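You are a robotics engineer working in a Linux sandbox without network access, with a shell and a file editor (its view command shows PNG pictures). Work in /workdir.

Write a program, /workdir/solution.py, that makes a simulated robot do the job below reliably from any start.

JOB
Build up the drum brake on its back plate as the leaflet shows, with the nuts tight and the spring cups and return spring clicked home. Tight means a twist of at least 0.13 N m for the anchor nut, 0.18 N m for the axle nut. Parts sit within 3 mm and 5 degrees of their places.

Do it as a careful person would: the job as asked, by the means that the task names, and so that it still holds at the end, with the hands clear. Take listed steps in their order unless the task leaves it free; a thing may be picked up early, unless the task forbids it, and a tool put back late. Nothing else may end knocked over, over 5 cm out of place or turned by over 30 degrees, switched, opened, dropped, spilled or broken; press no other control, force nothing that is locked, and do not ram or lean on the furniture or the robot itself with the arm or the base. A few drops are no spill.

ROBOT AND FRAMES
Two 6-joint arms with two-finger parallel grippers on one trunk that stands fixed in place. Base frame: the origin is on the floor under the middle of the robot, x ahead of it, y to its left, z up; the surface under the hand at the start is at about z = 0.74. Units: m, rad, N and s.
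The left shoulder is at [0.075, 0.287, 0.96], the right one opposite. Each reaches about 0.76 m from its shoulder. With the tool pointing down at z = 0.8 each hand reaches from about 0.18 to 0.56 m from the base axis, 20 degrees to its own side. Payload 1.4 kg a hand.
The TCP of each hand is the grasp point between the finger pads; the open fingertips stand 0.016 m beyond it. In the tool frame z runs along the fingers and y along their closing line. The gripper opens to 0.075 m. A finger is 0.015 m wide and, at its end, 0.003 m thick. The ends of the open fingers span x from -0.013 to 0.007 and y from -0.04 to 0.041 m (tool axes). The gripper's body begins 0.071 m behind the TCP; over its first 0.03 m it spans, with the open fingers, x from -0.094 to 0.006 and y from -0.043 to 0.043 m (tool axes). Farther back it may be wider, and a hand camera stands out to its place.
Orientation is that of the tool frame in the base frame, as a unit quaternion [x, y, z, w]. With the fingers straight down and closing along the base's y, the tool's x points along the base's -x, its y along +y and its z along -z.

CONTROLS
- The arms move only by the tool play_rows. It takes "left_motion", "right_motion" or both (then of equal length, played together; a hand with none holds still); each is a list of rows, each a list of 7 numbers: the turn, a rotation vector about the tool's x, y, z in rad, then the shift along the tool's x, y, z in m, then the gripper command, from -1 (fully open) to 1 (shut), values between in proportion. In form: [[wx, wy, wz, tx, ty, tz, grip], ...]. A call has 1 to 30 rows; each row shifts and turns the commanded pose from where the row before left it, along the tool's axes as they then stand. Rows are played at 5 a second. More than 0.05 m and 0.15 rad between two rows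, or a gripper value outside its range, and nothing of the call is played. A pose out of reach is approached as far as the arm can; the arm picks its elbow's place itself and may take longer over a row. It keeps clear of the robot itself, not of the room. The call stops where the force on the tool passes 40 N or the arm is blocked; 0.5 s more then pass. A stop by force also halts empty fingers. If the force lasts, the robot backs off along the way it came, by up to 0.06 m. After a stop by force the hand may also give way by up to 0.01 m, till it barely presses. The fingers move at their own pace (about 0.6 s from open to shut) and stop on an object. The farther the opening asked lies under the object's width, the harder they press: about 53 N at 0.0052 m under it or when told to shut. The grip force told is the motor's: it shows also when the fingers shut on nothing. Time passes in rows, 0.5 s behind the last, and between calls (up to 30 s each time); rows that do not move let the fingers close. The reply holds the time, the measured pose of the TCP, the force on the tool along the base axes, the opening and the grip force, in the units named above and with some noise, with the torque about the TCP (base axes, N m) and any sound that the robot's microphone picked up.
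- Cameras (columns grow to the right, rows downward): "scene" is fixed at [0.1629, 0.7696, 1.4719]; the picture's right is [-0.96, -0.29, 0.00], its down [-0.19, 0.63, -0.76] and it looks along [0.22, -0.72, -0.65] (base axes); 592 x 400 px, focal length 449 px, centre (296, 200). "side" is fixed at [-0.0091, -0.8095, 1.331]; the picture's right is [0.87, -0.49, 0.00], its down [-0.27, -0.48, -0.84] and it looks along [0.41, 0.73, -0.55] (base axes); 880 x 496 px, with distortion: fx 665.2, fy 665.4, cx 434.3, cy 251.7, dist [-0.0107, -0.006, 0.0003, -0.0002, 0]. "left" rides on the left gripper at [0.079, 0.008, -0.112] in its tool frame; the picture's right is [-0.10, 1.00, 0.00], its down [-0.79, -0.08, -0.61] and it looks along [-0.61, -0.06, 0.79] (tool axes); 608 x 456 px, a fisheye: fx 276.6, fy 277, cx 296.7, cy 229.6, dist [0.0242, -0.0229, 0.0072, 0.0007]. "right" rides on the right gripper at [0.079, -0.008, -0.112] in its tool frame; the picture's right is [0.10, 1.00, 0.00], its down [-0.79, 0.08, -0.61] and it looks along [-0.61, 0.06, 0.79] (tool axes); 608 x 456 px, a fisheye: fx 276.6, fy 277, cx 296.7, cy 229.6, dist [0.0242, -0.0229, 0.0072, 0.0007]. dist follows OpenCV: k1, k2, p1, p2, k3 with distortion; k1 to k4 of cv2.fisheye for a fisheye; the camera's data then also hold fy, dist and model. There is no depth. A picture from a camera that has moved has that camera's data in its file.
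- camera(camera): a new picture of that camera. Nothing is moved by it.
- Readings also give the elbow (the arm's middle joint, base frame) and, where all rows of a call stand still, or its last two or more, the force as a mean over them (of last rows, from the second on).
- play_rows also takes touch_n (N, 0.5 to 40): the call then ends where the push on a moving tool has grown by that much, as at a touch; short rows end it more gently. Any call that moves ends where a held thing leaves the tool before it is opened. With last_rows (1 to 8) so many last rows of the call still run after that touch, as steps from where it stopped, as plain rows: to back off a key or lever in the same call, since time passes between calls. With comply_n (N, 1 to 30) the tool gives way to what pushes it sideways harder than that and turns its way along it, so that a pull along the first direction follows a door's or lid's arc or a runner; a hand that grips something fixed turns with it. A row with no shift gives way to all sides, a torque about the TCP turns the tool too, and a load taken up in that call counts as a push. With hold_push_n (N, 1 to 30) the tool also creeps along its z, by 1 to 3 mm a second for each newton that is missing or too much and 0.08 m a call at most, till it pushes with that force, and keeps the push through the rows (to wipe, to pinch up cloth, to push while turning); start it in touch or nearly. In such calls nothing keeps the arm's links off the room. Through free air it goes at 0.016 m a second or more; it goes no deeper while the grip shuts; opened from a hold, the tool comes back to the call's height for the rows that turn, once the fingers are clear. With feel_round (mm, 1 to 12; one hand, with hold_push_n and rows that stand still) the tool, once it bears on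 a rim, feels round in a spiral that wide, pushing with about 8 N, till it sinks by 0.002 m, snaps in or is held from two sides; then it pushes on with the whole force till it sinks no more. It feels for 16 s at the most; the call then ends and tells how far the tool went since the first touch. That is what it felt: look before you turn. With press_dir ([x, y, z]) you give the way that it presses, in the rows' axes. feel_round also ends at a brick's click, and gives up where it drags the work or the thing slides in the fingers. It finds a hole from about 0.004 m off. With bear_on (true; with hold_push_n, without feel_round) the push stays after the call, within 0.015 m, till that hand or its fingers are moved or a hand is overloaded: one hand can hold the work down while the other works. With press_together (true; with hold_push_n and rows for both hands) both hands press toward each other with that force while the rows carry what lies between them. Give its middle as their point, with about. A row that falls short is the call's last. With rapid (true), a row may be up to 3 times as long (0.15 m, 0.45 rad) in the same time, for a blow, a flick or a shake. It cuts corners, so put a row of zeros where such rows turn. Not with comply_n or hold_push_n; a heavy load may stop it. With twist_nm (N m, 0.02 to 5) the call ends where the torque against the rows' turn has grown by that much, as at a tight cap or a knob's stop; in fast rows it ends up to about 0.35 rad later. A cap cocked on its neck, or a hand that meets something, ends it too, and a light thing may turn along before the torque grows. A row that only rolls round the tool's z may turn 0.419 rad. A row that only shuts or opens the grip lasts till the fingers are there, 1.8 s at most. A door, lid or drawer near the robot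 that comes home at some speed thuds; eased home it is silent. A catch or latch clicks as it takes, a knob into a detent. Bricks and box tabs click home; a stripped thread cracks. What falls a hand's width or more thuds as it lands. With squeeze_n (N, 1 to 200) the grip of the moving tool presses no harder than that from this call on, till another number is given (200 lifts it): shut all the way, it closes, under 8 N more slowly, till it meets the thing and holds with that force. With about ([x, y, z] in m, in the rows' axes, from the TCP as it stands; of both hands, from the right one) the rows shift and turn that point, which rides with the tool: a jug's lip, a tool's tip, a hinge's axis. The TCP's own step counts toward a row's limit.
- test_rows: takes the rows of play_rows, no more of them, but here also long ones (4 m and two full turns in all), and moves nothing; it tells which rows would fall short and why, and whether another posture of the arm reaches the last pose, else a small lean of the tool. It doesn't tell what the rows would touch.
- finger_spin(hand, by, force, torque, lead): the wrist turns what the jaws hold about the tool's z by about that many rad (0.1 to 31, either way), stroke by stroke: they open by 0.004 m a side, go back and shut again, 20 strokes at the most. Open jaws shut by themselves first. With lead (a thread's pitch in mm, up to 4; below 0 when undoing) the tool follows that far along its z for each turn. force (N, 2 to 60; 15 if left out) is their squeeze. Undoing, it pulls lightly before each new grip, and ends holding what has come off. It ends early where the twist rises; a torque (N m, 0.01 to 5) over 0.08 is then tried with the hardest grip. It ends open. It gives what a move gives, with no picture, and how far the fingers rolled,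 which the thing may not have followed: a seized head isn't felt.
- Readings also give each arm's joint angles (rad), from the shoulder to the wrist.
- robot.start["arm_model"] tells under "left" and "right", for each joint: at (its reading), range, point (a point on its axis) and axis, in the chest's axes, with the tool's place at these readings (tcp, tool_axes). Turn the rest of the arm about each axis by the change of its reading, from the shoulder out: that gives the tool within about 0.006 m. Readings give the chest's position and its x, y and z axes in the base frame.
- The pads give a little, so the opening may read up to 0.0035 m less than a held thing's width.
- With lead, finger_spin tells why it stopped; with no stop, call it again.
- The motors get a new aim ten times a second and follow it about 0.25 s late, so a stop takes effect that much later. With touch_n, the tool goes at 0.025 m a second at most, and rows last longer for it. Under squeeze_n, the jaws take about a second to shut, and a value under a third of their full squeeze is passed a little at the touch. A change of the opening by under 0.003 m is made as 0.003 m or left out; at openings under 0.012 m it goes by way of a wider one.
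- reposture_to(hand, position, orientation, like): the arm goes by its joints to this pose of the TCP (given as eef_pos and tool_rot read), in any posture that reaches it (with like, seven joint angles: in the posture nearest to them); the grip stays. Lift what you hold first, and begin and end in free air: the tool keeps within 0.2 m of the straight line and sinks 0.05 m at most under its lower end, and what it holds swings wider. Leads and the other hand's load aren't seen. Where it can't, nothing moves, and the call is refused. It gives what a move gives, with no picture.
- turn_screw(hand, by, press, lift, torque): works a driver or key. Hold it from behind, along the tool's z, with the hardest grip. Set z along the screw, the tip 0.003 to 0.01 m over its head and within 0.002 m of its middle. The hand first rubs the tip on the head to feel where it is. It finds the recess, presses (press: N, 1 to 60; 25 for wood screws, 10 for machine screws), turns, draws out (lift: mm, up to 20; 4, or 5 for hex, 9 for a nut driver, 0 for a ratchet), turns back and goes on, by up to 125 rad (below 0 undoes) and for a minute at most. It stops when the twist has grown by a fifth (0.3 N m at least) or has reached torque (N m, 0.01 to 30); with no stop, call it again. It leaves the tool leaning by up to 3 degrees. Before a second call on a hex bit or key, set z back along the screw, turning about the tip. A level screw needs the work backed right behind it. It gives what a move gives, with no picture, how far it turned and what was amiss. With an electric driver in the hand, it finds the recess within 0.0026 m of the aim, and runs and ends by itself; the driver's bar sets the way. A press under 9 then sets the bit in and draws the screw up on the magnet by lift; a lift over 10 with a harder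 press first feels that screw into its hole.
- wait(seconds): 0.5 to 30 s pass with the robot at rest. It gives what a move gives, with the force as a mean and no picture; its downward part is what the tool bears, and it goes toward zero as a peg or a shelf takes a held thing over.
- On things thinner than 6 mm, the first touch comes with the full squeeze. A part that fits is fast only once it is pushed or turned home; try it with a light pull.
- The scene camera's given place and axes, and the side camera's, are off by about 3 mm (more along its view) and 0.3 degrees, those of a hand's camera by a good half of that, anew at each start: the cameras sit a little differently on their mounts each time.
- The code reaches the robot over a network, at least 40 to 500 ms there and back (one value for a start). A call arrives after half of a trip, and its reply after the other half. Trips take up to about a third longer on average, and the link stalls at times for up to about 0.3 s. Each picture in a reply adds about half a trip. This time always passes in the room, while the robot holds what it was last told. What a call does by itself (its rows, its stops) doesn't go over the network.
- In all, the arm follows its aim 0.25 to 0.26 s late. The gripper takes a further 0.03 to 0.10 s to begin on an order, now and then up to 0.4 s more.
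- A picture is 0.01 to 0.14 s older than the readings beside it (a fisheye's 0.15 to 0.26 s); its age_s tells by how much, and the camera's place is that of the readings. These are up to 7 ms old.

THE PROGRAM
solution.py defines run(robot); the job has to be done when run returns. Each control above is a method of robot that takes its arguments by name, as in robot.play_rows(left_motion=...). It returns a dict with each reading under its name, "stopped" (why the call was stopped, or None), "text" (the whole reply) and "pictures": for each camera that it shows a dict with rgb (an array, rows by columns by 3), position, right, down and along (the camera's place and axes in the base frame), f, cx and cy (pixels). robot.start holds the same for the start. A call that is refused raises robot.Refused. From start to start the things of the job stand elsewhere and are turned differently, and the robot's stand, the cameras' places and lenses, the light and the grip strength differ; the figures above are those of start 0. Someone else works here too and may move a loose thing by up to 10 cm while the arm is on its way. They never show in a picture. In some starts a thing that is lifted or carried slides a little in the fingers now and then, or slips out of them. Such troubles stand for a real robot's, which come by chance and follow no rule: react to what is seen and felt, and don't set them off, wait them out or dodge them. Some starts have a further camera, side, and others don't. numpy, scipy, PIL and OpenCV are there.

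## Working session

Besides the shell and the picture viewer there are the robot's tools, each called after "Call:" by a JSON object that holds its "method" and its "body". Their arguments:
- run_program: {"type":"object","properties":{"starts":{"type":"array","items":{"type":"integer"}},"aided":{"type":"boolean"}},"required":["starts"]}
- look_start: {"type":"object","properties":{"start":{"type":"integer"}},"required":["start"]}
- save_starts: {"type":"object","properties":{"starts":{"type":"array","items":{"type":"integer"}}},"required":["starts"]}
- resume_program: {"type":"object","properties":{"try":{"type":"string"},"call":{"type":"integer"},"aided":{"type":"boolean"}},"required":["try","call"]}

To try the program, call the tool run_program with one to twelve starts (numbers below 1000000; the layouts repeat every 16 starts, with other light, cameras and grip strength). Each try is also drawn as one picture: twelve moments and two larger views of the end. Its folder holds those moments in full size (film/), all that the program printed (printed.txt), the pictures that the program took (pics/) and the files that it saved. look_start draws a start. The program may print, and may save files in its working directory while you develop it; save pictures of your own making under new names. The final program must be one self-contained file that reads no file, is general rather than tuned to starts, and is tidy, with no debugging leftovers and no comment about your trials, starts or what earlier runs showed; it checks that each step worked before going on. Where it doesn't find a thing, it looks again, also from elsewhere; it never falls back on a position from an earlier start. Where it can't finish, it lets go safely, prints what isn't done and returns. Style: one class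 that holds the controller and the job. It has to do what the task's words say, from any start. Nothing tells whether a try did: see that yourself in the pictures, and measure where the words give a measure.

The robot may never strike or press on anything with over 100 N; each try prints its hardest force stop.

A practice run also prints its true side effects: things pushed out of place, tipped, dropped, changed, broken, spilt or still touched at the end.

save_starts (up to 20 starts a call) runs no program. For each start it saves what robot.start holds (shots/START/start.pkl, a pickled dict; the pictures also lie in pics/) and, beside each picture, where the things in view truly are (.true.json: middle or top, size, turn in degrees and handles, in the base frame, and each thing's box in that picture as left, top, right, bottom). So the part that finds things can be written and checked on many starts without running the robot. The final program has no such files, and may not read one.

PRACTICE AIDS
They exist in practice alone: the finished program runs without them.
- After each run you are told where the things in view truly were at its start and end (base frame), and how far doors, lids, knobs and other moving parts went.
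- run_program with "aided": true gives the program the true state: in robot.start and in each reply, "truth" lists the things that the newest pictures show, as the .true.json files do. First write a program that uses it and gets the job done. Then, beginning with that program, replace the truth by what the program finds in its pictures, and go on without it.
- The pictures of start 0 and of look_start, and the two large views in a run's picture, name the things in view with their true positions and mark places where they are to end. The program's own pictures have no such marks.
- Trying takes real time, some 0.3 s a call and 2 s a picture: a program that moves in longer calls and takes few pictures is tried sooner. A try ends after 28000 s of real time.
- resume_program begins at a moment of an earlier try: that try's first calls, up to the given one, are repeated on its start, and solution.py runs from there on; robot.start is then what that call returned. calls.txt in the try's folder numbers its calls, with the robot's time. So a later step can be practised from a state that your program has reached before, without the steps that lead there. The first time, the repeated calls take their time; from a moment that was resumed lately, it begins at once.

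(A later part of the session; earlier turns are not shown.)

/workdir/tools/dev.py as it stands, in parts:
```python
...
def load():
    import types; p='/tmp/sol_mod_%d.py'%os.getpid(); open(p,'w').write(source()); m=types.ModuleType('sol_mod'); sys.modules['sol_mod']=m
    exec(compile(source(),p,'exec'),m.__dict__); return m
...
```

Call:
{"method": "run_program", "body": {"starts": [13,29,45,61,77,93,109,14,30,46,62,20], "aided": true}}

```text
start 13: the program ran to its end; ended at 353 s after 114 calls; force stops 0; side effects: none; picture: runs/029_start13/film.png
truly, at the start (base frame, m): anchor bush middle [0.474, 0.373, 0.762], turned 146.0 degrees; left trailer brakeshoe middle [0.614, 0.313, 0.769], turned -90.0 degrees; cam roller middle [0.744, 0.299, 0.747], turned 73.0 degrees; blue steady spring middle [0.58, 0.175, 0.759], turned -90.0 degrees; anchor bush middle [0.369, -0.175, 0.75], turned 96.0 degrees; right trailer brakeshoe middle [0.615, -0.363, 0.769], turned -90.0 degrees; cam roller middle [0.664, -0.255, 0.759], turned 180.0 degrees; blue steady spring middle [0.58, -0.225, 0.759], turned -90.0 degrees; flanged cam bush middle [0.414, 0.085, 0.75], turned -1.0 degrees; brake camshaft middle [0.482, 0.282, 0.777], turned -116.0 degrees; anchor link middle [0.472, 0.193, 0.762], turned -90.0 degrees; alloy hub middle [0.407, -0.385, 0.778], turned -53.0 degrees; black axle washer middle [0.445, -0.24, 0.762], turned -90.0 degrees; spring cup middle [0.619, 0.228, 0.756], turned -105.0 degrees; anchor nut middle [0.407, 0.447, 0.745], turned -132.0 degrees; spring cup middle [0.384, -0.023, 0.744], turned -14.0 degrees
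truly, at the end (base frame, m): anchor bush middle [0.474, 0.373, 0.762], turned 146.0 degrees; left trailer brakeshoe middle [0.554, 0.035, 0.807], turned -90.0 degrees; cam roller middle [0.406, -0.143, 0.747], turned 54.0 degrees; blue steady spring middle [0.58, 0.175, 0.759], turned -90.0 degrees; anchor bush middle [0.369, -0.175, 0.75], turned 96.0 degrees; right trailer brakeshoe middle [0.615, -0.363, 0.769], turned -90.0 degrees; cam roller middle [0.664, -0.255, 0.759], turned 180.0 degrees; blue steady spring middle [0.58, -0.225, 0.759], turned -90.0 degrees; flanged cam bush middle [0.414, 0.085, 0.75], turned -1.0 degrees; brake camshaft middle [0.463, 0.308, 0.762], turned -111.0 degrees; anchor link middle [0.472, 0.193, 0.762], turned -90.0 degrees; alloy hub middle [0.407, -0.385, 0.778], turned -53.0 degrees; black axle washer middle [0.445, -0.24, 0.762], turned -90.0 degrees; spring cup middle [0.619, 0.228, 0.756], turned -105.0 degrees; anchor nut middle [0.407, 0.447, 0.745], turned -132.0 degrees; spring cup middle [0.384, -0.023, 0.744], turned -14.0 degrees

start 29: the program ran to its end; ended at 323 s after 113 calls; force stops 0; side effects: none; picture: runs/029_start29/film.png
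truly, at the start (base frame, m): anchor bush middle [0.474, 0.373, 0.762], turned 146.0 degrees; left trailer brakeshoe middle [0.614, 0.313, 0.769], turned -90.0 degrees; cam roller middle [0.744, 0.299, 0.747], turned 73.0 degrees; blue steady spring middle [0.58, 0.175, 0.759], turned -90.0 degrees; anchor bush middle [0.369, -0.175, 0.75], turned 96.0 degrees; right trailer brakeshoe middle [0.614, -0.363, 0.769], turned -90.0 degrees; cam roller middle [0.664, -0.255, 0.759], turned 179.0 degrees; blue steady spring middle [0.58, -0.225, 0.759], turned -90.0 degrees; flanged cam bush middle [0.414, 0.085, 0.75], turned -1.0 degrees; brake camshaft middle [0.482, 0.282, 0.777], turned -116.0 degrees; anchor link middle [0.472, 0.193, 0.762], turned -90.0 degrees; alloy hub middle [0.407, -0.385, 0.778], turned -53.0 degrees; black axle washer middle [0.445, -0.24, 0.762], turned -90.0 degrees; spring cup middle [0.619, 0.228, 0.756], turned -105.0 degrees; anchor nut middle [0.407, 0.446, 0.745], turned -132.0 degrees; spring cup middle [0.384, -0.024, 0.744], turned -14.0 degrees
truly, at the end (base frame, m): anchor bush middle [0.474, 0.373, 0.762], turned 146.0 degrees; left trailer brakeshoe middle [0.555, 0.036, 0.807], turned -90.0 degrees; cam roller middle [0.407, -0.141, 0.747], turned 47.0 degrees; blue steady spring middle [0.58, 0.175, 0.759], turned -90.0 degrees; anchor bush middle [0.369, -0.175, 0.75], turned 96.0 degrees; right trailer brakeshoe middle [0.614, -0.363, 0.769], turned -90.0 degrees; cam roller middle [0.664, -0.255, 0.759], turned 179.0 degrees; blue steady spring middle [0.58, -0.225, 0.759], turned -90.0 degrees; flanged cam bush middle [0.414, 0.085, 0.75], turned -1.0 degrees; brake camshaft middle [0.466, 0.307, 0.762], turned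 -106.0 degrees; anchor link middle [0.472, 0.193, 0.762], turned -90.0 degrees; alloy hub middle [0.407, -0.385, 0.778], turned -53.0 degrees; black axle washer middle [0.445, -0.24, 0.762], turned -90.0 degrees; spring cup middle [0.619, 0.228, 0.756], turned -105.0 degrees; anchor nut middle [0.407, 0.446, 0.745], turned -132.0 degrees; spring cup middle [0.384, -0.024, 0.744], turned -14.0 degrees

start 45: the program ran to its end; ended at 333 s after 116 calls; force stops 0; side effects: none; picture: runs/029_start45/film.png
truly, at the start (base frame, m): anchor bush middle [0.474, 0.373, 0.762], turned 146.0 degrees; left trailer brakeshoe middle [0.614, 0.313, 0.769], turned -90.0 degrees; cam roller middle [0.744, 0.299, 0.747], turned 73.0 degrees; blue steady spring middle [0.58, 0.175, 0.759], turned -90.0 degrees; anchor bush middle [0.369, -0.175, 0.75], turned 96.0 degrees; right trailer brakeshoe middle [0.615, -0.363, 0.769], turned -90.0 degrees; cam roller middle [0.664, -0.255, 0.759], turned 180.0 degrees; blue steady spring middle [0.58, -0.225, 0.759], turned -90.0 degrees; flanged cam bush middle [0.414, 0.085, 0.75], turned -1.0 degrees; brake camshaft middle [0.482, 0.282, 0.777], turned -116.0 degrees; anchor link middle [0.472, 0.193, 0.762], turned -90.0 degrees; alloy hub middle [0.407, -0.385, 0.778], turned -53.0 degrees; black axle washer middle [0.445, -0.24, 0.762], turned -90.0 degrees; spring cup middle [0.619, 0.228, 0.756], turned -105.0 degrees; anchor nut middle [0.407, 0.447, 0.745], turned -132.0 degrees; spring cup middle [0.384, -0.023, 0.744], turned -14.0 degrees
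truly, at the end (base frame, m): anchor bush middle [0.474, 0.373, 0.762], turned 146.0 degrees; left trailer brakeshoe middle [0.555, 0.035, 0.807], turned -89.0 degrees; cam roller middle [0.408, -0.143, 0.747], turned 53.0 degrees; blue steady spring middle [0.58, 0.175, 0.759], turned -90.0 degrees; anchor bush middle [0.369, -0.175, 0.75], turned 96.0 degrees; right trailer brakeshoe middle [0.615, -0.363, 0.769], turned -90.0 degrees; cam roller middle [0.664, -0.255, 0.759], turned 180.0 degrees; blue steady spring middle [0.58, -0.225, 0.759], turned -90.0 degrees; flanged cam bush middle [0.414, 0.085, 0.75], turned -1.0 degrees; brake camshaft middle [0.482, 0.282, 0.777], turned -116.0 degrees; anchor link middle [0.472, 0.193, 0.762], turned -90.0 degrees; alloy hub middle [0.407, -0.385, 0.778], turned -53.0 degrees; black axle washer middle [0.445, -0.24, 0.762], turned -90.0 degrees; spring cup middle [0.619, 0.228, 0.756], turned -105.0 degrees; anchor nut middle [0.407, 0.447, 0.745], turned -132.0 degrees; spring cup middle [0.384, -0.023, 0.744], turned -14.0 degrees

start 61: the program ran to its end; ended at 319 s after 112 calls; force stops 0; side effects: none; picture: runs/029_start61/film.png
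truly, at the start (base frame, m): anchor bush middle [0.474, 0.373, 0.762], turned 146.0 degrees; left trailer brakeshoe middle [0.614, 0.313, 0.769], turned -90.0 degrees; cam roller middle [0.744, 0.299, 0.747], turned 73.0 degrees; blue steady spring middle [0.58, 0.175, 0.759], turned -90.0 degrees; anchor bush middle [0.369, -0.175, 0.75], turned 96.0 degrees; right trailer brakeshoe middle [0.614, -0.363, 0.769], turned -90.0 degrees; cam roller middle [0.664, -0.255, 0.759], turned 179.0 degrees; blue steady spring middle [0.58, -0.225, 0.759], turned -90.0 degrees; flanged cam bush middle [0.414, 0.085, 0.75], turned -1.0 degrees; brake camshaft middle [0.482, 0.282, 0.777], turned -116.0 degrees; anchor link middle [0.472, 0.193, 0.762], turned -90.0 degrees; alloy hub middle [0.407, -0.385, 0.778], turned -53.0 degrees; black axle washer middle [0.445, -0.24, 0.762], turned -90.0 degrees; spring cup middle [0.619, 0.228, 0.756], turned -105.0 degrees; anchor nut middle [0.407, 0.446, 0.745], turned -132.0 degrees; spring cup middle [0.384, -0.024, 0.744], turned -14.0 degrees
truly, at the end (base frame, m): anchor bush middle [0.474, 0.373, 0.762], turned 146.0 degrees; left trailer brakeshoe middle [0.555, 0.035, 0.807], turned -90.0 degrees; cam roller middle [0.41, -0.144, 0.747], turned 55.0 degrees; blue steady spring middle [0.58, 0.175, 0.759], turned -90.0 degrees; anchor bush middle [0.369, -0.175, 0.75], turned 96.0 degrees; right trailer brakeshoe middle [0.614, -0.363, 0.769], turned -90.0 degrees; cam roller middle [0.664, -0.255, 0.759], turned 179.0 degrees; blue steady spring middle [0.58, -0.225, 0.759], turned -90.0 degrees; flanged cam bush middle [0.414, 0.085, 0.75], turned -1.0 degrees; brake camshaft middle [0.464, 0.306, 0.762], turned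 -109.0 degrees; anchor link middle [0.472, 0.193, 0.762], turned -90.0 degrees; alloy hub middle [0.407, -0.385, 0.778], turned -53.0 degrees; black axle washer middle [0.445, -0.24, 0.762], turned -90.0 degrees; spring cup middle [0.619, 0.228, 0.756], turned -105.0 degrees; anchor nut middle [0.407, 0.446, 0.745], turned -132.0 degrees; spring cup middle [0.384, -0.024, 0.744], turned -14.0 degrees

start 77: the program ran to its end; ended at 386 s after 126 calls; force stops 0; side effects: none; picture: runs/029_start77/film.png
truly, at the start (base frame, m): anchor bush middle [0.474, 0.373, 0.762], turned 146.0 degrees; left trailer brakeshoe middle [0.614, 0.313, 0.769], turned -90.0 degrees; cam roller middle [0.744, 0.299, 0.747], turned 73.0 degrees; blue steady spring middle [0.58, 0.175, 0.759], turned -90.0 degrees; anchor bush middle [0.369, -0.175, 0.75], turned 96.0 degrees; right trailer brakeshoe middle [0.615, -0.363, 0.769], turned -90.0 degrees; cam roller middle [0.664, -0.255, 0.759], turned 180.0 degrees; blue steady spring middle [0.58, -0.225, 0.759], turned -90.0 degrees; flanged cam bush middle [0.414, 0.085, 0.75], turned -1.0 degrees; brake camshaft middle [0.482, 0.282, 0.777], turned -116.0 degrees; anchor link middle [0.472, 0.193, 0.762], turned -90.0 degrees; alloy hub middle [0.407, -0.385, 0.778], turned -53.0 degrees; black axle washer middle [0.445, -0.24, 0.762], turned -90.0 degrees; spring cup middle [0.619, 0.228, 0.756], turned -105.0 degrees; anchor nut middle [0.407, 0.447, 0.745], turned -132.0 degrees; spring cup middle [0.384, -0.023, 0.744], turned -14.0 degrees
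truly, at the end (base frame, m): anchor bush middle [0.474, 0.373, 0.762], turned 146.0 degrees; left trailer brakeshoe middle [0.554, 0.035, 0.807], turned -90.0 degrees; cam roller middle [0.404, -0.141, 0.747], turned 62.0 degrees; blue steady spring middle [0.58, 0.175, 0.759], turned -90.0 degrees; anchor bush middle [0.369, -0.175, 0.75], turned 96.0 degrees; right trailer brakeshoe middle [0.615, -0.363, 0.769], turned -90.0 degrees; cam roller middle [0.664, -0.255, 0.759], turned 180.0 degrees; blue steady spring middle [0.58, -0.225, 0.759], turned -90.0 degrees; flanged cam bush middle [0.414, 0.085, 0.75], turned -1.0 degrees; brake camshaft middle [0.482, 0.282, 0.777], turned -116.0 degrees; anchor link middle [0.472, 0.193, 0.762], turned -90.0 degrees; alloy hub middle [0.407, -0.385, 0.778], turned -53.0 degrees; black axle washer middle [0.445, -0.24, 0.762], turned -90.0 degrees; spring cup middle [0.619, 0.228, 0.756], turned -105.0 degrees; anchor nut middle [0.407, 0.447, 0.745], turned -132.0 degrees; spring cup middle [0.384, -0.023, 0.744], turned -14.0 degrees

start 93: the program ran to its end; ended at 365 s after 117 calls; force stops 0; side effects: none; picture: runs/029_start93/film.png
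truly, at the start (base frame, m): anchor bush middle [0.474, 0.373, 0.762], turned 146.0 degrees; left trailer brakeshoe middle [0.614, 0.313, 0.769], turned -90.0 degrees; cam roller middle [0.744, 0.299, 0.747], turned 73.0 degrees; blue steady spring middle [0.58, 0.175, 0.759], turned -90.0 degrees; anchor bush middle [0.369, -0.175, 0.75], turned 96.0 degrees; right trailer brakeshoe middle [0.615, -0.363, 0.769], turned -90.0 degrees; cam roller middle [0.664, -0.255, 0.759], turned 180.0 degrees; blue steady spring middle [0.58, -0.225, 0.759], turned -90.0 degrees; flanged cam bush middle [0.414, 0.085, 0.75], turned -1.0 degrees; brake camshaft middle [0.482, 0.282, 0.777], turned -116.0 degrees; anchor link middle [0.472, 0.193, 0.762], turned -90.0 degrees; alloy hub middle [0.407, -0.385, 0.778], turned -53.0 degrees; black axle washer middle [0.445, -0.24, 0.762], turned -90.0 degrees; spring cup middle [0.619, 0.228, 0.756], turned -105.0 degrees; anchor nut middle [0.407, 0.447, 0.745], turned -132.0 degrees; spring cup middle [0.384, -0.023, 0.744], turned -14.0 degrees
truly, at the end (base frame, m): anchor bush middle [0.474, 0.373, 0.762], turned 146.0 degrees; left trailer brakeshoe middle [0.554, 0.035, 0.807], turned -90.0 degrees; cam roller middle [0.406, -0.142, 0.747], turned 60.0 degrees; blue steady spring middle [0.58, 0.175, 0.759], turned -90.0 degrees; anchor bush middle [0.369, -0.175, 0.75], turned 96.0 degrees; right trailer brakeshoe middle [0.615, -0.363, 0.769], turned -90.0 degrees; cam roller middle [0.664, -0.255, 0.759], turned 180.0 degrees; blue steady spring middle [0.58, -0.225, 0.759], turned -90.0 degrees; flanged cam bush middle [0.414, 0.085, 0.75], turned -1.0 degrees; brake camshaft middle [0.463, 0.307, 0.762], turned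 -101.0 degrees; anchor link middle [0.472, 0.193, 0.762], turned -90.0 degrees; alloy hub middle [0.407, -0.385, 0.778], turned -53.0 degrees; black axle washer middle [0.445, -0.24, 0.762], turned -90.0 degrees; spring cup middle [0.619, 0.228, 0.756], turned -105.0 degrees; anchor nut middle [0.407, 0.447, 0.745], turned -132.0 degrees; spring cup middle [0.384, -0.023, 0.744], turned -14.0 degrees

start 109: the program ran to its end; ended at 330 s after 115 calls; force stops 0; side effects: none; picture: runs/029_start109/film.png
truly, at the start (base frame, m): anchor bush middle [0.474, 0.373, 0.762], turned 146.0 degrees; left trailer brakeshoe middle [0.614, 0.313, 0.769], turned -90.0 degrees; cam roller middle [0.744, 0.299, 0.747], turned 73.0 degrees; blue steady spring middle [0.58, 0.175, 0.759], turned -90.0 degrees; anchor bush middle [0.369, -0.175, 0.75], turned 96.0 degrees; right trailer brakeshoe middle [0.615, -0.363, 0.769], turned -90.0 degrees; cam roller middle [0.664, -0.255, 0.759], turned 180.0 degrees; blue steady spring middle [0.58, -0.225, 0.759], turned -90.0 degrees; flanged cam bush middle [0.414, 0.085, 0.75], turned -1.0 degrees; brake camshaft middle [0.482, 0.282, 0.777], turned -116.0 degrees; anchor link middle [0.472, 0.193, 0.762], turned -90.0 degrees; alloy hub middle [0.407, -0.385, 0.778], turned -53.0 degrees; black axle washer middle [0.445, -0.24, 0.762], turned -90.0 degrees; spring cup middle [0.619, 0.228, 0.756], turned -105.0 degrees; anchor nut middle [0.407, 0.447, 0.745], turned -132.0 degrees; spring cup middle [0.384, -0.023, 0.744], turned -14.0 degrees
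truly, at the end (base frame, m): anchor bush middle [0.474, 0.373, 0.762], turned 146.0 degrees; left trailer brakeshoe middle [0.554, 0.037, 0.807], turned -89.0 degrees; cam roller middle [0.406, -0.141, 0.747], turned 54.0 degrees; blue steady spring middle [0.58, 0.175, 0.759], turned -90.0 degrees; anchor bush middle [0.369, -0.175, 0.75], turned 96.0 degrees; right trailer brakeshoe middle [0.615, -0.363, 0.769], turned -90.0 degrees; cam roller middle [0.664, -0.255, 0.759], turned 180.0 degrees; blue steady spring middle [0.58, -0.225, 0.759], turned -90.0 degrees; flanged cam bush middle [0.414, 0.085, 0.75], turned -1.0 degrees; brake camshaft middle [0.466, 0.307, 0.762], turned -108.0 degrees; anchor link middle [0.472, 0.193, 0.762], turned -90.0 degrees; alloy hub middle [0.407, -0.385, 0.778], turned -53.0 degrees; black axle washer middle [0.445, -0.24, 0.762], turned -90.0 degrees; spring cup middle [0.619, 0.228, 0.756], turned -105.0 degrees; anchor nut middle [0.407, 0.447, 0.745], turned -132.0 degrees; spring cup middle [0.384, -0.023, 0.744], turned -14.0 degrees

start 14: the program ran to its end; ended at 538 s after 190 calls; force stops 0; side effects: none; picture: runs/029_start14/film.png
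truly, at the start (base frame, m): anchor bush middle [0.489, 0.346, 0.749], turned -180.0 degrees; left trailer brakeshoe middle [0.614, 0.263, 0.769], turned -90.0 degrees; cam roller middle [0.662, 0.17, 0.759], turned 86.0 degrees; blue steady spring middle [0.58, 0.125, 0.759], turned -90.0 degrees; anchor bush middle [0.41, -0.256, 0.762], turned -145.0 degrees; right trailer brakeshoe middle [0.595, -0.426, 0.769], turned -90.0 degrees; cam roller middle [0.484, -0.258, 0.759], turned 108.0 degrees; blue steady spring middle [0.56, -0.288, 0.759], turned -90.0 degrees; flanged cam bush middle [0.611, 0.368, 0.75], turned 161.0 degrees; brake camshaft middle [0.478, 0.387, 0.765], turned 117.0 degrees; anchor link middle [0.472, 0.143, 0.762], turned -90.0 degrees; alloy hub middle [0.425, -0.429, 0.778], turned -90.0 degrees; black axle washer middle [0.425, -0.304, 0.762], turned -90.0 degrees; spring cup middle [0.403, 0.193, 0.756], turned 156.0 degrees; anchor nut middle [0.751, 0.287, 0.745], turned 18.0 degrees; spring cup middle [0.394, -0.151, 0.744], turned -121.0 degrees
truly, at the end (base frame, m): anchor bush middle [0.489, 0.346, 0.749], turned -180.0 degrees; left trailer brakeshoe middle [0.554, -0.024, 0.823], turned -91.0 degrees; cam roller middle [0.662, 0.17, 0.759], turned 86.0 degrees; blue steady spring middle [0.58, 0.125, 0.759], turned -90.0 degrees; anchor bush middle [0.41, -0.256, 0.762], turned -145.0 degrees; right trailer brakeshoe middle [0.595, -0.426, 0.769], turned -90.0 degrees; cam roller middle [0.484, -0.258, 0.759], turned 108.0 degrees; blue steady spring middle [0.56, -0.288, 0.759], turned -90.0 degrees; flanged cam bush middle [0.611, 0.368, 0.75], turned 161.0 degrees; brake camshaft middle [0.478, 0.387, 0.765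], turned 117.0 degrees; anchor link middle [0.472, 0.143, 0.762], turned -90.0 degrees; alloy hub middle [0.425, -0.429, 0.778], turned -90.0 degrees; black axle washer middle [0.425, -0.304, 0.762], turned -90.0 degrees; spring cup middle [0.403, 0.193, 0.756], turned 156.0 degrees; anchor nut middle [0.742, 0.284, 0.745], turned 20.0 degrees; spring cup middle [0.394, -0.151, 0.744], turned -121.0 degrees

start 30: the program ran to its end; ended at 584 s after 192 calls; force stops 0; side effects: none; picture: runs/029_start30/film.png
truly, at the start (base frame, m): anchor bush middle [0.489, 0.346, 0.749], turned -180.0 degrees; left trailer brakeshoe middle [0.614, 0.263, 0.769], turned -90.0 degrees; cam roller middle [0.662, 0.17, 0.759], turned 86.0 degrees; blue steady spring middle [0.58, 0.125, 0.759], turned -90.0 degrees; anchor bush middle [0.41, -0.256, 0.762], turned -145.0 degrees; right trailer brakeshoe middle [0.595, -0.426, 0.769], turned -90.0 degrees; cam roller middle [0.484, -0.258, 0.759], turned 108.0 degrees; blue steady spring middle [0.56, -0.288, 0.759], turned -90.0 degrees; flanged cam bush middle [0.611, 0.368, 0.75], turned 161.0 degrees; brake camshaft middle [0.478, 0.387, 0.765], turned 117.0 degrees; anchor link middle [0.472, 0.143, 0.762], turned -90.0 degrees; alloy hub middle [0.425, -0.429, 0.778], turned -90.0 degrees; black axle washer middle [0.425, -0.304, 0.762], turned -90.0 degrees; spring cup middle [0.403, 0.193, 0.756], turned 156.0 degrees; anchor nut middle [0.751, 0.287, 0.745], turned 18.0 degrees; spring cup middle [0.394, -0.151, 0.744], turned -121.0 degrees
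truly, at the end (base frame, m): anchor bush middle [0.489, 0.346, 0.749], turned -180.0 degrees; left trailer brakeshoe middle [0.555, -0.013, 0.807], turned -89.0 degrees; cam roller middle [0.662, 0.17, 0.759], turned 86.0 degrees; blue steady spring middle [0.58, 0.125, 0.759], turned -90.0 degrees; anchor bush middle [0.41, -0.256, 0.762], turned -145.0 degrees; right trailer brakeshoe middle [0.595, -0.426, 0.769], turned -90.0 degrees; cam roller middle [0.484, -0.258, 0.759], turned 108.0 degrees; blue steady spring middle [0.56, -0.288, 0.759], turned -90.0 degrees; flanged cam bush middle [0.611, 0.368, 0.75], turned 161.0 degrees; brake camshaft middle [0.478, 0.387, 0.765], turned 117.0 degrees; anchor link middle [0.472, 0.143, 0.762], turned -90.0 degrees; alloy hub middle [0.425, -0.429, 0.778], turned -90.0 degrees; black axle washer middle [0.425, -0.304, 0.762], turned -90.0 degrees; spring cup middle [0.403, 0.193, 0.756], turned 156.0 degrees; anchor nut middle [0.402, -0.189, 0.745], turned -30.0 degrees; spring cup middle [0.394, -0.151, 0.744], turned -121.0 degrees

start 46: the program ran to its end; ended at 596 s after 206 calls; force stops 0; side effects: none; picture: runs/029_start46/film.png
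truly, at the start (base frame, m): anchor bush middle [0.489, 0.346, 0.749], turned -180.0 degrees; left trailer brakeshoe middle [0.614, 0.263, 0.769], turned -90.0 degrees; cam roller middle [0.662, 0.17, 0.759], turned 86.0 degrees; blue steady spring middle [0.58, 0.125, 0.759], turned -90.0 degrees; anchor bush middle [0.41, -0.256, 0.762], turned -145.0 degrees; right trailer brakeshoe middle [0.595, -0.426, 0.769], turned -90.0 degrees; cam roller middle [0.484, -0.258, 0.759], turned 108.0 degrees; blue steady spring middle [0.56, -0.288, 0.759], turned -90.0 degrees; flanged cam bush middle [0.611, 0.368, 0.75], turned 161.0 degrees; brake camshaft middle [0.478, 0.387, 0.765], turned 117.0 degrees; anchor link middle [0.472, 0.143, 0.762], turned -90.0 degrees; alloy hub middle [0.425, -0.429, 0.778], turned -90.0 degrees; black axle washer middle [0.425, -0.304, 0.762], turned -90.0 degrees; spring cup middle [0.403, 0.193, 0.756], turned 156.0 degrees; anchor nut middle [0.751, 0.287, 0.745], turned 18.0 degrees; spring cup middle [0.394, -0.151, 0.744], turned -121.0 degrees
truly, at the end (base frame, m): anchor bush middle [0.489, 0.346, 0.749], turned -180.0 degrees; left trailer brakeshoe middle [0.557, 0.038, 0.844], turned 6.0 degrees; cam roller middle [0.662, 0.17, 0.759], turned 86.0 degrees; anchor bush middle [0.41, -0.256, 0.762], turned -145.0 degrees; right trailer brakeshoe middle [0.595, -0.426, 0.769], turned -90.0 degrees; cam roller middle [0.484, -0.258, 0.759], turned 108.0 degrees; blue steady spring middle [0.56, -0.288, 0.759], turned -90.0 degrees; flanged cam bush middle [0.611, 0.368, 0.75], turned 161.0 degrees; brake camshaft middle [0.478, 0.387, 0.765], turned 117.0 degrees; anchor link middle [0.472, 0.143, 0.762], turned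 -90.0 degrees; alloy hub middle [0.425, -0.429, 0.778], turned -90.0 degrees; black axle washer middle [0.425, -0.304, 0.762], turned -90.0 degrees; spring cup middle [0.403, 0.193, 0.756], turned 156.0 degrees; anchor nut middle [0.75, 0.288, 0.745], turned 10.0 degrees; spring cup middle [0.394, -0.151, 0.744], turned -121.0 degrees; anchor nut middle [0.565, -0.383, 0.757], turned -90.0 degrees

start 62: the program ran to its end; ended at 278 s after 94 calls; force stops 0; side effects: none; picture: runs/029_start62/film.png
truly, at the start (base frame, m): anchor bush middle [0.489, 0.346, 0.749], turned -180.0 degrees; left trailer brakeshoe middle [0.614, 0.263, 0.769], turned -90.0 degrees; cam roller middle [0.662, 0.17, 0.759], turned 86.0 degrees; blue steady spring middle [0.58, 0.125, 0.759], turned -90.0 degrees; anchor bush middle [0.41, -0.256, 0.762], turned -145.0 degrees; right trailer brakeshoe middle [0.595, -0.426, 0.769], turned -90.0 degrees; cam roller middle [0.484, -0.258, 0.759], turned 108.0 degrees; blue steady spring middle [0.56, -0.288, 0.759], turned -90.0 degrees; flanged cam bush middle [0.611, 0.368, 0.75], turned 161.0 degrees; brake camshaft middle [0.478, 0.387, 0.765], turned 117.0 degrees; anchor link middle [0.472, 0.143, 0.762], turned -90.0 degrees; alloy hub middle [0.425, -0.429, 0.778], turned -90.0 degrees; black axle washer middle [0.425, -0.304, 0.762], turned -90.0 degrees; spring cup middle [0.403, 0.193, 0.756], turned 156.0 degrees; anchor nut middle [0.751, 0.287, 0.745], turned 18.0 degrees; spring cup middle [0.394, -0.151, 0.744], turned -121.0 degrees
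truly, at the end (base frame, m): anchor bush middle [0.489, 0.346, 0.749], turned -180.0 degrees; left trailer brakeshoe middle [0.554, -0.013, 0.807], turned -90.0 degrees; cam roller middle [0.662, 0.17, 0.759], turned 86.0 degrees; blue steady spring middle [0.58, 0.125, 0.759], turned -90.0 degrees; anchor bush middle [0.41, -0.256, 0.762], turned -145.0 degrees; right trailer brakeshoe middle [0.595, -0.426, 0.769], turned -90.0 degrees; cam roller middle [0.484, -0.258, 0.759], turned 108.0 degrees; blue steady spring middle [0.56, -0.288, 0.759], turned -90.0 degrees; flanged cam bush middle [0.611, 0.368, 0.75], turned 161.0 degrees; brake camshaft middle [0.478, 0.387, 0.765], turned 117.0 degrees; anchor link middle [0.472, 0.143, 0.762], turned -90.0 degrees; alloy hub middle [0.425, -0.429, 0.778], turned -90.0 degrees; black axle washer middle [0.425, -0.304, 0.762], turned -90.0 degrees; spring cup middle [0.403, 0.193, 0.756], turned 156.0 degrees; anchor nut middle [0.803, 0.215, 0.745], turned -3.0 degrees; spring cup middle [0.394, -0.151, 0.744], turned -121.0 degrees

start 20: the program ran to its end; ended at 485 s after 169 calls; force stops 0; side effects: none; picture: runs/029_start20/film.png
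truly, at the start (base frame, m): anchor bush middle [0.415, 0.129, 0.75], turned -57.0 degrees; left trailer brakeshoe middle [0.664, 0.263, 0.769], turned -90.0 degrees; cam roller middle [0.675, 0.132, 0.759], turned -53.0 degrees; blue steady spring middle [0.63, 0.125, 0.759], turned -90.0 degrees; anchor bush middle [0.45, -0.264, 0.762], turned -2.0 degrees; right trailer brakeshoe middle [0.665, -0.413, 0.769], turned -90.0 degrees; cam roller middle [0.56, -0.274, 0.759], turned 68.0 degrees; blue steady spring middle [0.63, -0.275, 0.759], turned -90.0 degrees; flanged cam bush middle [0.537, 0.369, 0.75], turned -179.0 degrees; brake camshaft middle [0.424, 0.211, 0.765], turned 180.0 degrees; anchor link middle [0.522, 0.143, 0.762], turned -90.0 degrees; alloy hub middle [0.462, -0.431, 0.778], turned -136.0 degrees; black axle washer middle [0.495, -0.29, 0.762], turned -90.0 degrees; spring cup middle [0.726, 0.154, 0.756], turned 157.0 degrees; anchor nut middle [0.415, 0.252, 0.745], turned -91.0 degrees; spring cup middle [0.449, -0.16, 0.744], turned -22.0 degrees
truly, at the end (base frame, m): anchor bush middle [0.415, 0.129, 0.75], turned -57.0 degrees; left trailer brakeshoe middle [0.604, -0.014, 0.807], turned -90.0 degrees; cam roller middle [0.675, 0.132, 0.759], turned -53.0 degrees; blue steady spring middle [0.63, 0.125, 0.759], turned -90.0 degrees; anchor bush middle [0.45, -0.264, 0.762], turned -2.0 degrees; right trailer brakeshoe middle [0.665, -0.413, 0.769], turned -90.0 degrees; cam roller middle [0.56, -0.274, 0.759], turned 68.0 degrees; blue steady spring middle [0.63, -0.275, 0.759], turned -90.0 degrees; flanged cam bush middle [0.537, 0.369, 0.75], turned -179.0 degrees; brake camshaft middle [0.424, 0.211, 0.765], turned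 180.0 degrees; anchor link middle [0.522, 0.143, 0.762], turned -90.0 degrees; alloy hub middle [0.462, -0.431, 0.778], turned -136.0 degrees; black axle washer middle [0.495, -0.29, 0.762], turned -90.0 degrees; spring cup middle [0.725, 0.15, 0.756], turned 158.0 degrees; anchor nut middle [0.415, 0.252, 0.745], turned -91.0 degrees; spring cup middle [0.449, -0.16, 0.744], turned -22.0 degrees
```

```bash
cd /workdir; for s in 13 29 45 61 77 93 109; do echo "== $s"; sed -n '/===== 0/,$p' runs/029_start$s/log.txt | grep -v -E " (route|sight|large|CHECKPOINT) " | cut -d' ' -f1,3- | cut -c1-140 | grep -E "pick|touch|shut|TAKEN|resight|stopped|REACH|inspected|LOST"; done
```

```text
== 13
86 657 inspected roller [0.7467 0.2968 0.7483] 2.09e-06 0.514 roller/0:0.51 cup/0:0.25 cup/0:0.25
86 664 pick 12.7 51.2 0.334 [0.02 1.41 0.69 0.12 1.48 -0.49] 0.0362
90 682 resight roller 0.415 [-0.56 2.81 -0.46]
91 688 touch down [0.09 0.28 -0.91 1.35 -0.10 0.19] [-1.01 -2.07 -0.10]
92 694 touch down [0.15 0.45 -1.12 1.41 -0.15 0.27] [-0.30 -1.98 -0.92]
93 699 touch down [0.16 0.36 -0.91 1.30 -0.18 0.17] [-0.2704 -0.8518 -0.9461]
95 702 shut left 21 20.1 56
96 706 TAKEN True
113 772 inspected roller [0.4071 -0.1438 0.7487] 1.21e-06 0.734 roller/0:0.73 roller/90:0.27 roller/90:0.26
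== 29
88 619 inspected roller [0.748 0.2971 0.7476] 1.21e-06 0.585 roller/0:0.58 anchor nut/0:0.28 cup/0:0.28
88 626 pick 12.9 51.2 0.334 [0.02 1.42 0.67 0.14 1.48 -0.49] 0.0362
93 647 resight roller 0.381 [-0.19 1.36 -0.59]
94 651 touch down [0.04 -0.42 -0.28 2.13 0.14 0.29] [-3.72 -0.33 1.93]
95 655 touch down [0.03 -0.33 0.04 1.29 -0.19 0.13] [0.0108 -0.9355 -0.3417]
97 657 shut left 21 20.1 56.8
98 660 TAKEN True
112 712 inspected roller [0.408 -0.1419 0.7477] 1.71e-06 0.717 roller/0:0.72 roller/90:0.27 cup/180:0.25
== 45
90 663 inspected roller [0.7457 0.2978 0.7476] 1.21e-06 0.561 roller/0:0.56 cup/0:0.29 cup/0:0.29
90 670 pick 12.5 50 0.334 [0.02 1.41 0.67 0.17 1.49 -0.49] 0.0362
95 691 resight roller 0.408 [2.83 1.31 -0.77]
96 696 touch down [-0.03 0.22 -1.16 2.12 0.01 0.08] [-2.73 0.68 -0.17]
97 701 touch down [-0.06 -1.14 2.05 -0.05 -0.15 0.22] [-2.19 -0.06 -1.05]
98 706 touch down [0.05 -0.24 0.08 1.10 0.01 0.13] [0.61 -1.16 -0.62]
100 707 shut left 21 19.9 55.8
101 711 TAKEN True
115 759 inspected roller [0.408 -0.1441 0.7481] 1.71e-06 0.735 roller/0:0.73 roller/90:0.26 roller/90:0.24
== 61
87 650 inspected roller [0.7456 0.2958 0.7473] 0 0.587 roller/0:0.59 cup/0:0.30 cup/0:0.30
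87 657 pick 12.5 50 0.334 [0.02 1.42 0.66 0.17 1.49 -0.49] 0.0362
91 673 resight roller 0.395 [1.60 3.98 -0.61]
92 680 touch down [0.12 0.44 -0.81 0.79 -0.22 0.14] [-0.50 -3.28 -1.28]
93 687 touch down [0.15 -0.11 0.17 0.53 -0.41 0.13] [-1.38 -2.24 -0.94]
94 695 touch down [0.18 -0.32 0.75 0.04 -0.36 0.26] [-0.56 -1.25 -1.26]
96 697 shut left 21 20 55.5
97 701 TAKEN True
111 750 inspected roller [0.4104 -0.1454 0.7477] 1.21e-06 0.601 roller/0:0.60 roller/90:0.23 roller/90:0.23
== 77
98 668 inspected roller [0.7478 0.2984 0.7486] 1.21e-06 0.562 roller/0:0.56 cup/0:0.30 cup/0:0.30
98 674 pick 12.4 53.8 0.334 [-0.05 1.42 0.68 0.14 1.19 -0.68] 0.0362
103 697 resight roller 0.406 [-0.62 2.57 -0.96]
104 703 touch down [0.26 -0.60 0.24 1.15 0.15 0.37] [-2.10 -4.63 3.10]
105 710 touch down [0.32 -1.06 0.82 1.06 0.23 0.15] [-1.12 -2.08 2.29]
106 719 touch down [0.35 -1.09 0.90 0.79 0.33 0.25] [0.31 -0.89 1.15]
107 727 touch down [0.16 -0.38 -0.51 1.43 0.16 0.15] [1.67 2.72 0.77]
109 730 shut left 21 19.9 56
110 733 TAKEN True
125 791 inspected roller [0.4047 -0.1413 0.7481] 1.21e-06 0.724 roller/0:0.72 roller/90:0.26 roller/90:0.25
== 93
93 671 inspected roller [0.746 0.2975 0.7477] 0 0.552 roller/0:0.55 cup/0:0.27 cup/0:0.25
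93 678 pick 12.7 50 0.334 [-0.01 1.42 0.63 0.20 1.36 -0.59] 0.0362
96 693 resight roller 0.503 [0.91 1.87 -0.57]
97 701 touch down [0.07 0.81 -1.71 1.15 -0.23 0.10] [0.71 -2.03 0.03]
98 709 touch down [0.17 0.02 0.22 -0.23 -0.28 0.08] [-0.50 -2.34 -0.47]
99 718 touch down [0.15 0.36 -0.51 0.11 -0.64 0.19] [0.57 -1.82 -0.04]
101 721 shut left 21 20.3 56
102 725 TAKEN True
116 779 inspected roller [0.405 -0.1425 0.7486] 1.21e-06 0.68 roller/0:0.68 roller/90:0.26 roller/90:0.25
== 109
90 637 inspected roller [0.7457 0.2989 0.7477] 1.21e-06 0.557 roller/0:0.56 cup/0:0.27 cup/0:0.27
90 644 pick 12.6 50 0.334 [0.02 1.40 0.67 0.18 1.49 -0.49] 0.0422
93 656 resight roller 0.47 [3.44 0.59 -1.25]
94 662 touch down [0.03 -0.79 1.27 0.11 -0.34 0.22] [-2.58 -1.72 0.48]
95 668 touch down [0.16 0.23 -1.47 1.26 -0.12 0.31] [2.96 -2.14 4.61]
96 674 touch down [0.25 -0.50 0.60 -0.17 -0.34 0.35] [-0.20 -2.93 -0.67]
97 682 touch down [0.16 -0.02 -0.32 0.35 -0.54 0.50] [0.42 -0.12 -1.25]
99 684 shut left 21 19.9 55.9
100 687 TAKEN True
114 744 inspected roller [0.4064 -0.143 0.7484] 0 0.675 roller/0:0.67 roller/90:0.25 roller/90:0.23
```

```bash
cd /workdir; for s in 14 30 46 62 20; do echo "== $s"; grep FAR runs/029_start$s/log.txt;  sed -n '/===== 0/,$p' runs/029_start$s/log.txt | grep -v -E " (route|sight|large|CHECKPOINT) " | cut -d' ' -f1,3- | cut -c1-140 | grep -E "pick|touch|shut|TAKEN|resight|stopped|REACH|inspected|LOST|TRUE|PLAN|rough|time is"; done
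```

```text
== 14
53 119 501 FAR anchor nut [0.751 0.287 0.7472]
134 863 inspected anchor nut [0.7548 0.2871 0.7467] 8.54e-07 0.494 anchor nut/0:0.41 cup/180:0.37 cup/180:0.37
134 863 pick 1.48 48.8 1.26e-11 [-0.02 1.38 0.67 0.28 1.41 -0.14] 0.0348
139 877 resight anchor nut 0.389 [-0.74 1.26 -0.71]
140 880 touch down [0.10 -0.15 0.14 1.94 0.20 -0.08] [-6.39 -1.26 -3.19]
141 883 touch down [0.07 -0.07 0.64 0.61 0.18 -0.16] [0.50 0.14 -4.18]
143 884 shut left 16.8 16 54.1
144 887 TAKEN True
144 887   TRUE anchor nut [-7.02 -2.33 24.04] 1 17
156 919 inspected anchor nut [0.7572 0.2843 0.7462] 0 0.48 cup/180:0.38 cup/180:0.38 anchor nut/0:0.36
156 921 pick 2.44 48.7 -1.65e-12 [-0.02 1.38 0.68 0.27 1.41 -0.14] 0.0348
160 933 resight anchor nut 0.263 [1.02 -0.59 0.03]
161 937 touch down [-0.02 0.06 0.23 0.56 0.26 -0.03] [-2.56 1.19 -2.69]
162 940 touch down [-0.01 0.25 -0.06 0.56 0.27 -0.02] [-0.18 0.25 -3.00]
164 942 shut left 16.8 16 54
165 946 TAKEN True
165 946   TRUE anchor nut [-7.22 0.25 25.73] 0 19
166 950 stopped stopped in row 8 (left hand): the held thing left the tool; the commanded pose is now the measured one
166 950 LOST anchor nut 0
170 957 inspected anchor nut [0.7423 0.285 0.7466] 0 0.531 anchor nut/0:0.53 cup/180:0.37 cup/180:0.36
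170 958 pick 2.29 47.5 1.28e-11 [-0.01 1.31 0.81 0.23 1.44 -0.12] 0.0348
174 968 resight anchor nut 0.347 [-0.3493 -0.5037 -0.1464]
175 973 touch down [0.02 -0.19 0.49 0.59 0.10 0.09] [-3.18 -0.26 -1.52]
176 977 touch down [-0.00 -0.39 0.73 0.92 0.10 0.03] [-2.48 0.39 -1.59]
177 980 touch down [-0.00 -0.02 -0.05 1.35 0.06 -0.08] [0.06 0.05 -1.72]
179 982 shut left 16.8 16 53.7
180 985 TAKEN True
180 985   TRUE anchor nut [-5.94 -1.47 28.56] 1 18
== 30
58 142 500 FAR cup [0.7523 0.2872 0.7469]
139 868 inspected anchor nut [0.7546 0.2902 0.7465] 2.09e-06 0.568 anchor nut/0:0.54 cup/180:0.44 cup/180:0.42
139 869 pick 1.44 48.8 2.25e-12 [-0.03 1.37 0.68 0.28 1.40 -0.15] 0.0348
143 881 resight anchor nut 0.25 [3.37 -2.51 0.16]
144 885 touch down [-0.04 -0.36 0.80 1.28 -0.01 -0.11] [-6.15 0.66 -3.38]
145 888 touch down [-0.06 1.22 -1.66 2.77 -0.05 -0.03] [-2.92 0.29 -9.77]
146 891 touch down [-0.06 0.28 0.06 0.84 -0.05 -0.07] [2.73 0.14 -4.79]
147 895 touch down [-0.07 -0.25 0.42 1.52 0.02 -0.02] [-1.16 0.39 -2.62]
149 897 shut left 16.8 15.6 54.2
150 901 TAKEN True
167 961 inspected anchor nut [0.7595 0.2893 0.7462] 1.21e-06 0.456 cup/180:0.38 cup/180:0.38 anchor nut/0:0.37
167 968 rough
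167 968 pick 9.23 48.8 -1.93e-28 [0.01 1.39 0.64 0.28 1.58 0.01] 0.0366
169 977 resight anchor nut 0.456 [4.01 -0.30 -0.81]
175 993 shut left 18.6 15.9 54
176 997 TAKEN True
176 997   TRUE anchor nut [-12.52 -1.97 20.65] 1 29
191 1062 inspected anchor nut [0.4022 -0.1897 0.7467] 1.71e-06 0.696 anchor nut/0:0.69 cup/180:0.47 cup/180:0.47
== 46
60 148 518 FAR anchor nut [0.7524 0.2868 0.7463]
136 836 inspected anchor nut [0.752 0.2899 0.7462] 0 0.458 anchor nut/0:0.45 cup/180:0.32 cup/180:0.32
136 836 pick 1.37 47.5 7.81e-12 [-0.03 1.36 0.69 0.29 1.40 -0.16] 0.0348
141 854 resight anchor nut 0.235 [-0.0735 -0.3676 -0.1244]
142 857 touch down [0.01 -0.01 -0.03 1.54 0.01 -0.05] [-4.86 -0.20 -2.63]
143 860 touch down [-0.07 -1.12 1.24 0.71 0.06 0.02] [-0.01 1.42 4.03]
144 863 touch down [-0.12 -0.88 1.67 0.06 -0.02 -0.12] [-0.42 1.08 -2.91]
146 865 shut left 16.8 16 54
147 868 TAKEN True
147 868   TRUE anchor nut [-2.95 -1.51 26.96] 0 20
164 925 inspected anchor nut [0.7512 0.2889 0.7463] 0 0.416 anchor nut/0:0.41 cup/180:0.29 cup/180:0.28
164 925 pick 1.43 48.7 1.23e-11 [0.06 1.36 0.69 0.28 1.80 0.21] 0.0374
167 939 resight anchor nut 0.316 [-0.8918 -0.2065 -0.5512]
168 943 touch down [-0.05 0.44 -0.67 1.88 -0.04 -0.16] [-4.95 1.26 -4.60]
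169 946 touch down [-0.10 -0.53 0.37 1.43 -0.09 -0.10] [-0.69 1.09 1.39]
170 949 touch down [-0.06 0.27 -0.72 2.07 -0.15 -0.13] [-1.03 -0.50 -3.79]
172 951 shut left 19.4 18 53.9
173 955 TAKEN True
173 955   TRUE anchor nut [-6.29 1.35 29.23] 1 18
189 1006 inspected anchor nut [0.7526 0.2897 0.7459] 1.21e-06 0.311 anchor nut/0:0.31 cup/180:0.21 cup/180:0.20
189 1006 pick 2.28 48.8 -5.32e-12 [0.04 1.35 0.72 0.25 1.71 0.13] 0.0374
193 1019 resight anchor nut 0.324 [-1.37 0.03 -0.55]
196 1024 shut left 19.4 18.4 53.7
197 1027 TAKEN True
197 1027   TRUE anchor nut [-7.26 -1.72 24.69] 1 15
== 62
57 140 515 FAR cup [0.7519 0.2882 0.7471]
== 20
61 152 518 FAR roller [0.722 0.1544 0.7601]
102 693 inspected cup [0.7236 0.1527 0.7573] 0 0.393 anchor nut/0:0.28 anchor nut/0:0.25 cup/180:0.23
102 693 pick 0.704 47.5 0 [0.22 1.29 0.83 0.22 1.54 -0.03] 0.0368
107 707 resight cup 0.185 [1.45 2.37 0.09]
108 715 touch down [0.03 -0.28 1.56 -1.39 -0.07 0.04] [-1.26 -0.54 -2.71]
110 719 shut left 18.8 17.7 55.2
111 724 TAKEN True
111 724   TRUE spring cup [-2.04 -1.03 26.57] 1 156
123 758 inspected cup [0.7216 0.1511 0.7572] 2.09e-06 0.527 cup/0:0.42 cup/180:0.36 cup/180:0.36
123 758 pick 0.882 51.2 0 [0.32 1.33 0.76 0.27 2.01 0.39] 0.0368
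128 776 resight cup 0.173 [0.18 1.04 -0.14]
129 782 touch down [0.08 -0.10 0.11 1.25 -0.41 -0.04] [-4.17 -1.18 -1.88]
130 787 touch down [0.09 -0.25 0.18 1.20 -0.26 -0.12] [-0.8534 -0.0295 -0.2958]
132 790 shut left 18.8 17.7 54.6
133 794 TAKEN True
147 849 inspected cup [0.7259 0.1529 0.7574] 0 0.242 cup/0:0.24 cup/0:0.23 cup/0:0.23
147 849 pick 1.04 50 0 [0.17 1.30 0.82 0.20 1.30 -0.23] 0.0368
152 865 resight cup 0.163 [-0.27 0.42 -1.01]
153 870 touch down [0.12 0.75 -2.08 2.90 0.08 0.05] [-3.24 -1.26 -1.65]
154 876 touch down [0.07 0.44 -1.28 2.28 0.18 0.09] [-1.08 0.86 -1.76]
156 880 shut left 18.8 17.7 55.2
157 884 TAKEN True
```

```bash
cd /workdir; export OMP_NUM_THREADS=1 OPENBLAS_NUM_THREADS=1; cat > tmp/q39.py <<'E'
import sys; sys.path.insert(0,'/workdir/tools')
from runs import *
for s,name in ((13,'camshaft'),(29,'camshaft'),(61,'camshaft'),(93,'camshaft'),(109,'camshaft'),(62,'anchor nut')):
    st=pickle.load(open('/workdir/runs/029_start%d/state.pkl'%s,'rb')); last=None; out=[]
    for k in st['kept']:
        t=k['truth']; T=(t['things'] if isinstance(t,dict) else t) or []
        for t in T:
            if name in t['name'] and t['centre'][1]>0:
                c=np.array(t['centre'])
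                if last is None or np.linalg.norm(c-last[0])>.004: out.append((last and last[1:],k['n'],k['tag'],c.round(3).tolist()))
                last=(c,k['n'],k['tag'])
    print(s,out)
E
python tmp/q39.py; sed -n '/FAR/,$p' runs/029_start62/log.txt | cut -d' ' -f1,4- | grep -v -E " (sight|large) " | cut -c1-130 | tail -22;  sed -n '/FAR/,/===== 0/p' runs/029_start13/log.txt | cut -d' ' -f1,4- | cut -c1-130 | grep -v -E " (sight|large) " | head -40
```

```text
13 [(None, 4, 'survey', [0.482, 0.282, 0.777]), ((58, 'take left shoe'), 67, 'take left shoe', [0.463, 0.308, 0.762])]
29 [(None, 4, 'survey', [0.482, 0.282, 0.777]), ((58, 'take left shoe'), 70, 'take left shoe', [0.466, 0.307, 0.762])]
61 [(None, 4, 'survey', [0.482, 0.282, 0.777]), ((59, 'take left shoe'), 68, 'take left shoe', [0.464, 0.307, 0.762])]
93 [(None, 4, 'survey', [0.482, 0.282, 0.777]), ((61, 'take left shoe'), 72, 'take left shoe', [0.464, 0.307, 0.762])]
109 [(None, 4, 'survey', [0.482, 0.282, 0.777]), ((62, 'take left shoe'), 71, 'take left shoe', [0.466, 0.307, 0.762])]
62 [(None, 4, 'survey', [0.751, 0.287, 0.745]), ((77, 'take left shoe'), 91, 'inspect cup', [0.803, 0.215, 0.745])]
73 settle left [0.00 0.23 0.08 0.44 0.41 -0.22] [-1.66 2.70 -2.73]
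74 settle left [0.02 -0.83 1.56 -1.46 0.09 0.09] [1.66 -0.90 0.90]
75 located 0.41 [1.62 -0.70 0.24]
75 held left shoe [0.26 0.33 0.01 -0.01 -0.02 -0.04] [3.65 -0.03 1.77 -0.14 2.70 -0.82]
75 offset [-3.13 1.74 12.81]
76 settle left [0.11 -0.27 0.14 0.03 -0.13 -0.07] [-1.04 -1.27 1.65]
77 located 0.394 [-0.016 -0.3836 0.0805]
77 held left shoe [0.38 0.38 0.03 0.11 -0.01 -0.04] [3.57 -0.04 1.58 0.88 1.79 -1.25]
77 offset [0.83 -2.29 9.23]
78 settle left [-0.01 -0.47 0.78 0.03 0.26 0.23] [-2.14 2.01 0.07]
79 touched [1.98 6.24 0.27] [-0.00 -1.00 -0.00]
80 swept [-1.02 1.11 -21.43]
81 lowered [-0.79 1.28 9.13] 13
86 wiggled [-0.01 0.53 5.02] 3.62 [1.96 0.90 3.33] [-1.53 -0.06 0.17] [-0.17 1.19 -0.06] [-0.25 -2.03 -3.43]
87 lowered [-0.36 1.97 -0.43] 0
89 CHECKPOINT 89 take left shoe
89 ===== 0
89 route left 5 3
91 route left 5 3
93 CHECKPOINT 93 inspect cup
93 route left 5 3
94 end 278 93.9
50 FAR roller [0.7452 0.299 0.7485]
50 route left 5 3
52 route left 5 3
54 inspected left shoe [0.6143 0.3137 0.7704] 0 0.436 left shoe/1:0.41 right shoe/0:0.33 right shoe/1:0.29
54 plan left shoe ('left', 0.03, 25) False
54 route left 3.54 3
55 settle left [0.19 0.06 -0.20 -0.57 -0.19 0.29] [3.52 -2.82 1.19]
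56 settle left [-0.07 0.49 -1.11 0.25 -0.14 0.01] [2.68 0.71 1.05]
57 settle left [-0.02 0.43 -1.02 0.32 0.10 -0.10] [2.17 0.88 1.10]
58 resight left shoe 0.493 [0.31 -0.98 1.30]
59 settle left [0.11 -0.15 0.31 -0.20 0.07 0.20] [-0.10 -1.31 0.04]
61 shut left 7.5 8.3 56.5
62 route left 3 3
64 settle left [0.15 -1.30 1.88 -0.17 2.33 -1.00] [-2.20 8.32 2.95]
65 settle left [-0.14 -0.35 0.12 0.17 0.80 -0.60] [0.99 4.62 2.73]
66 settle left [0.12 -0.04 0.46 -0.04 0.54 -0.01] [-1.36 1.02 -2.01]
67 located 0.404 [1.11 -1.60 0.00]
67 held left shoe [0.39 0.34 0.05 0.01 -0.06 -0.05] [-0.45 -0.08 -0.11 -0.21 0.31 0.35]
67 offset [-2.14 2.80 18.91]
68 settle left [0.03 0.42 -0.19 0.23 0.20 -0.11] [-0.74 0.79 -3.21]
69 located 0.382 [1.62 -1.11 0.02]
69 held left shoe [0.36 0.31 0.04 0.00 -0.05 -0.05] [-0.49 -0.09 -0.11 -0.14 0.30 0.37]
69 offset [-1.09 0.18 3.12]
70 settle left [0.06 0.13 0.57 -0.34 0.59 -0.03] [-0.98 1.77 -4.19]
71 settle left [-0.07 0.04 0.34 -0.11 0.32 -0.11] [-0.43 2.34 -2.29]
72 touched [-0.94 5.48 0.34] [-0.00 -1.00 -0.00]
73 swept [-1.49 1.56 -11.90]
74 lowered [-1.27 0.28 6.48] 13
79 wiggled [-0.47 0.80 7.98] 3.85 [2.43 -0.01 0.34] [-1.40 0.36 -0.22] [-0.7223 0.9893 -0.37] [-0.31 -1.34 0.26]
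80 lowered [-1.42 -0.80 0.49] 0
82 CHECKPOINT 82 take left shoe
82 ===== 0
```

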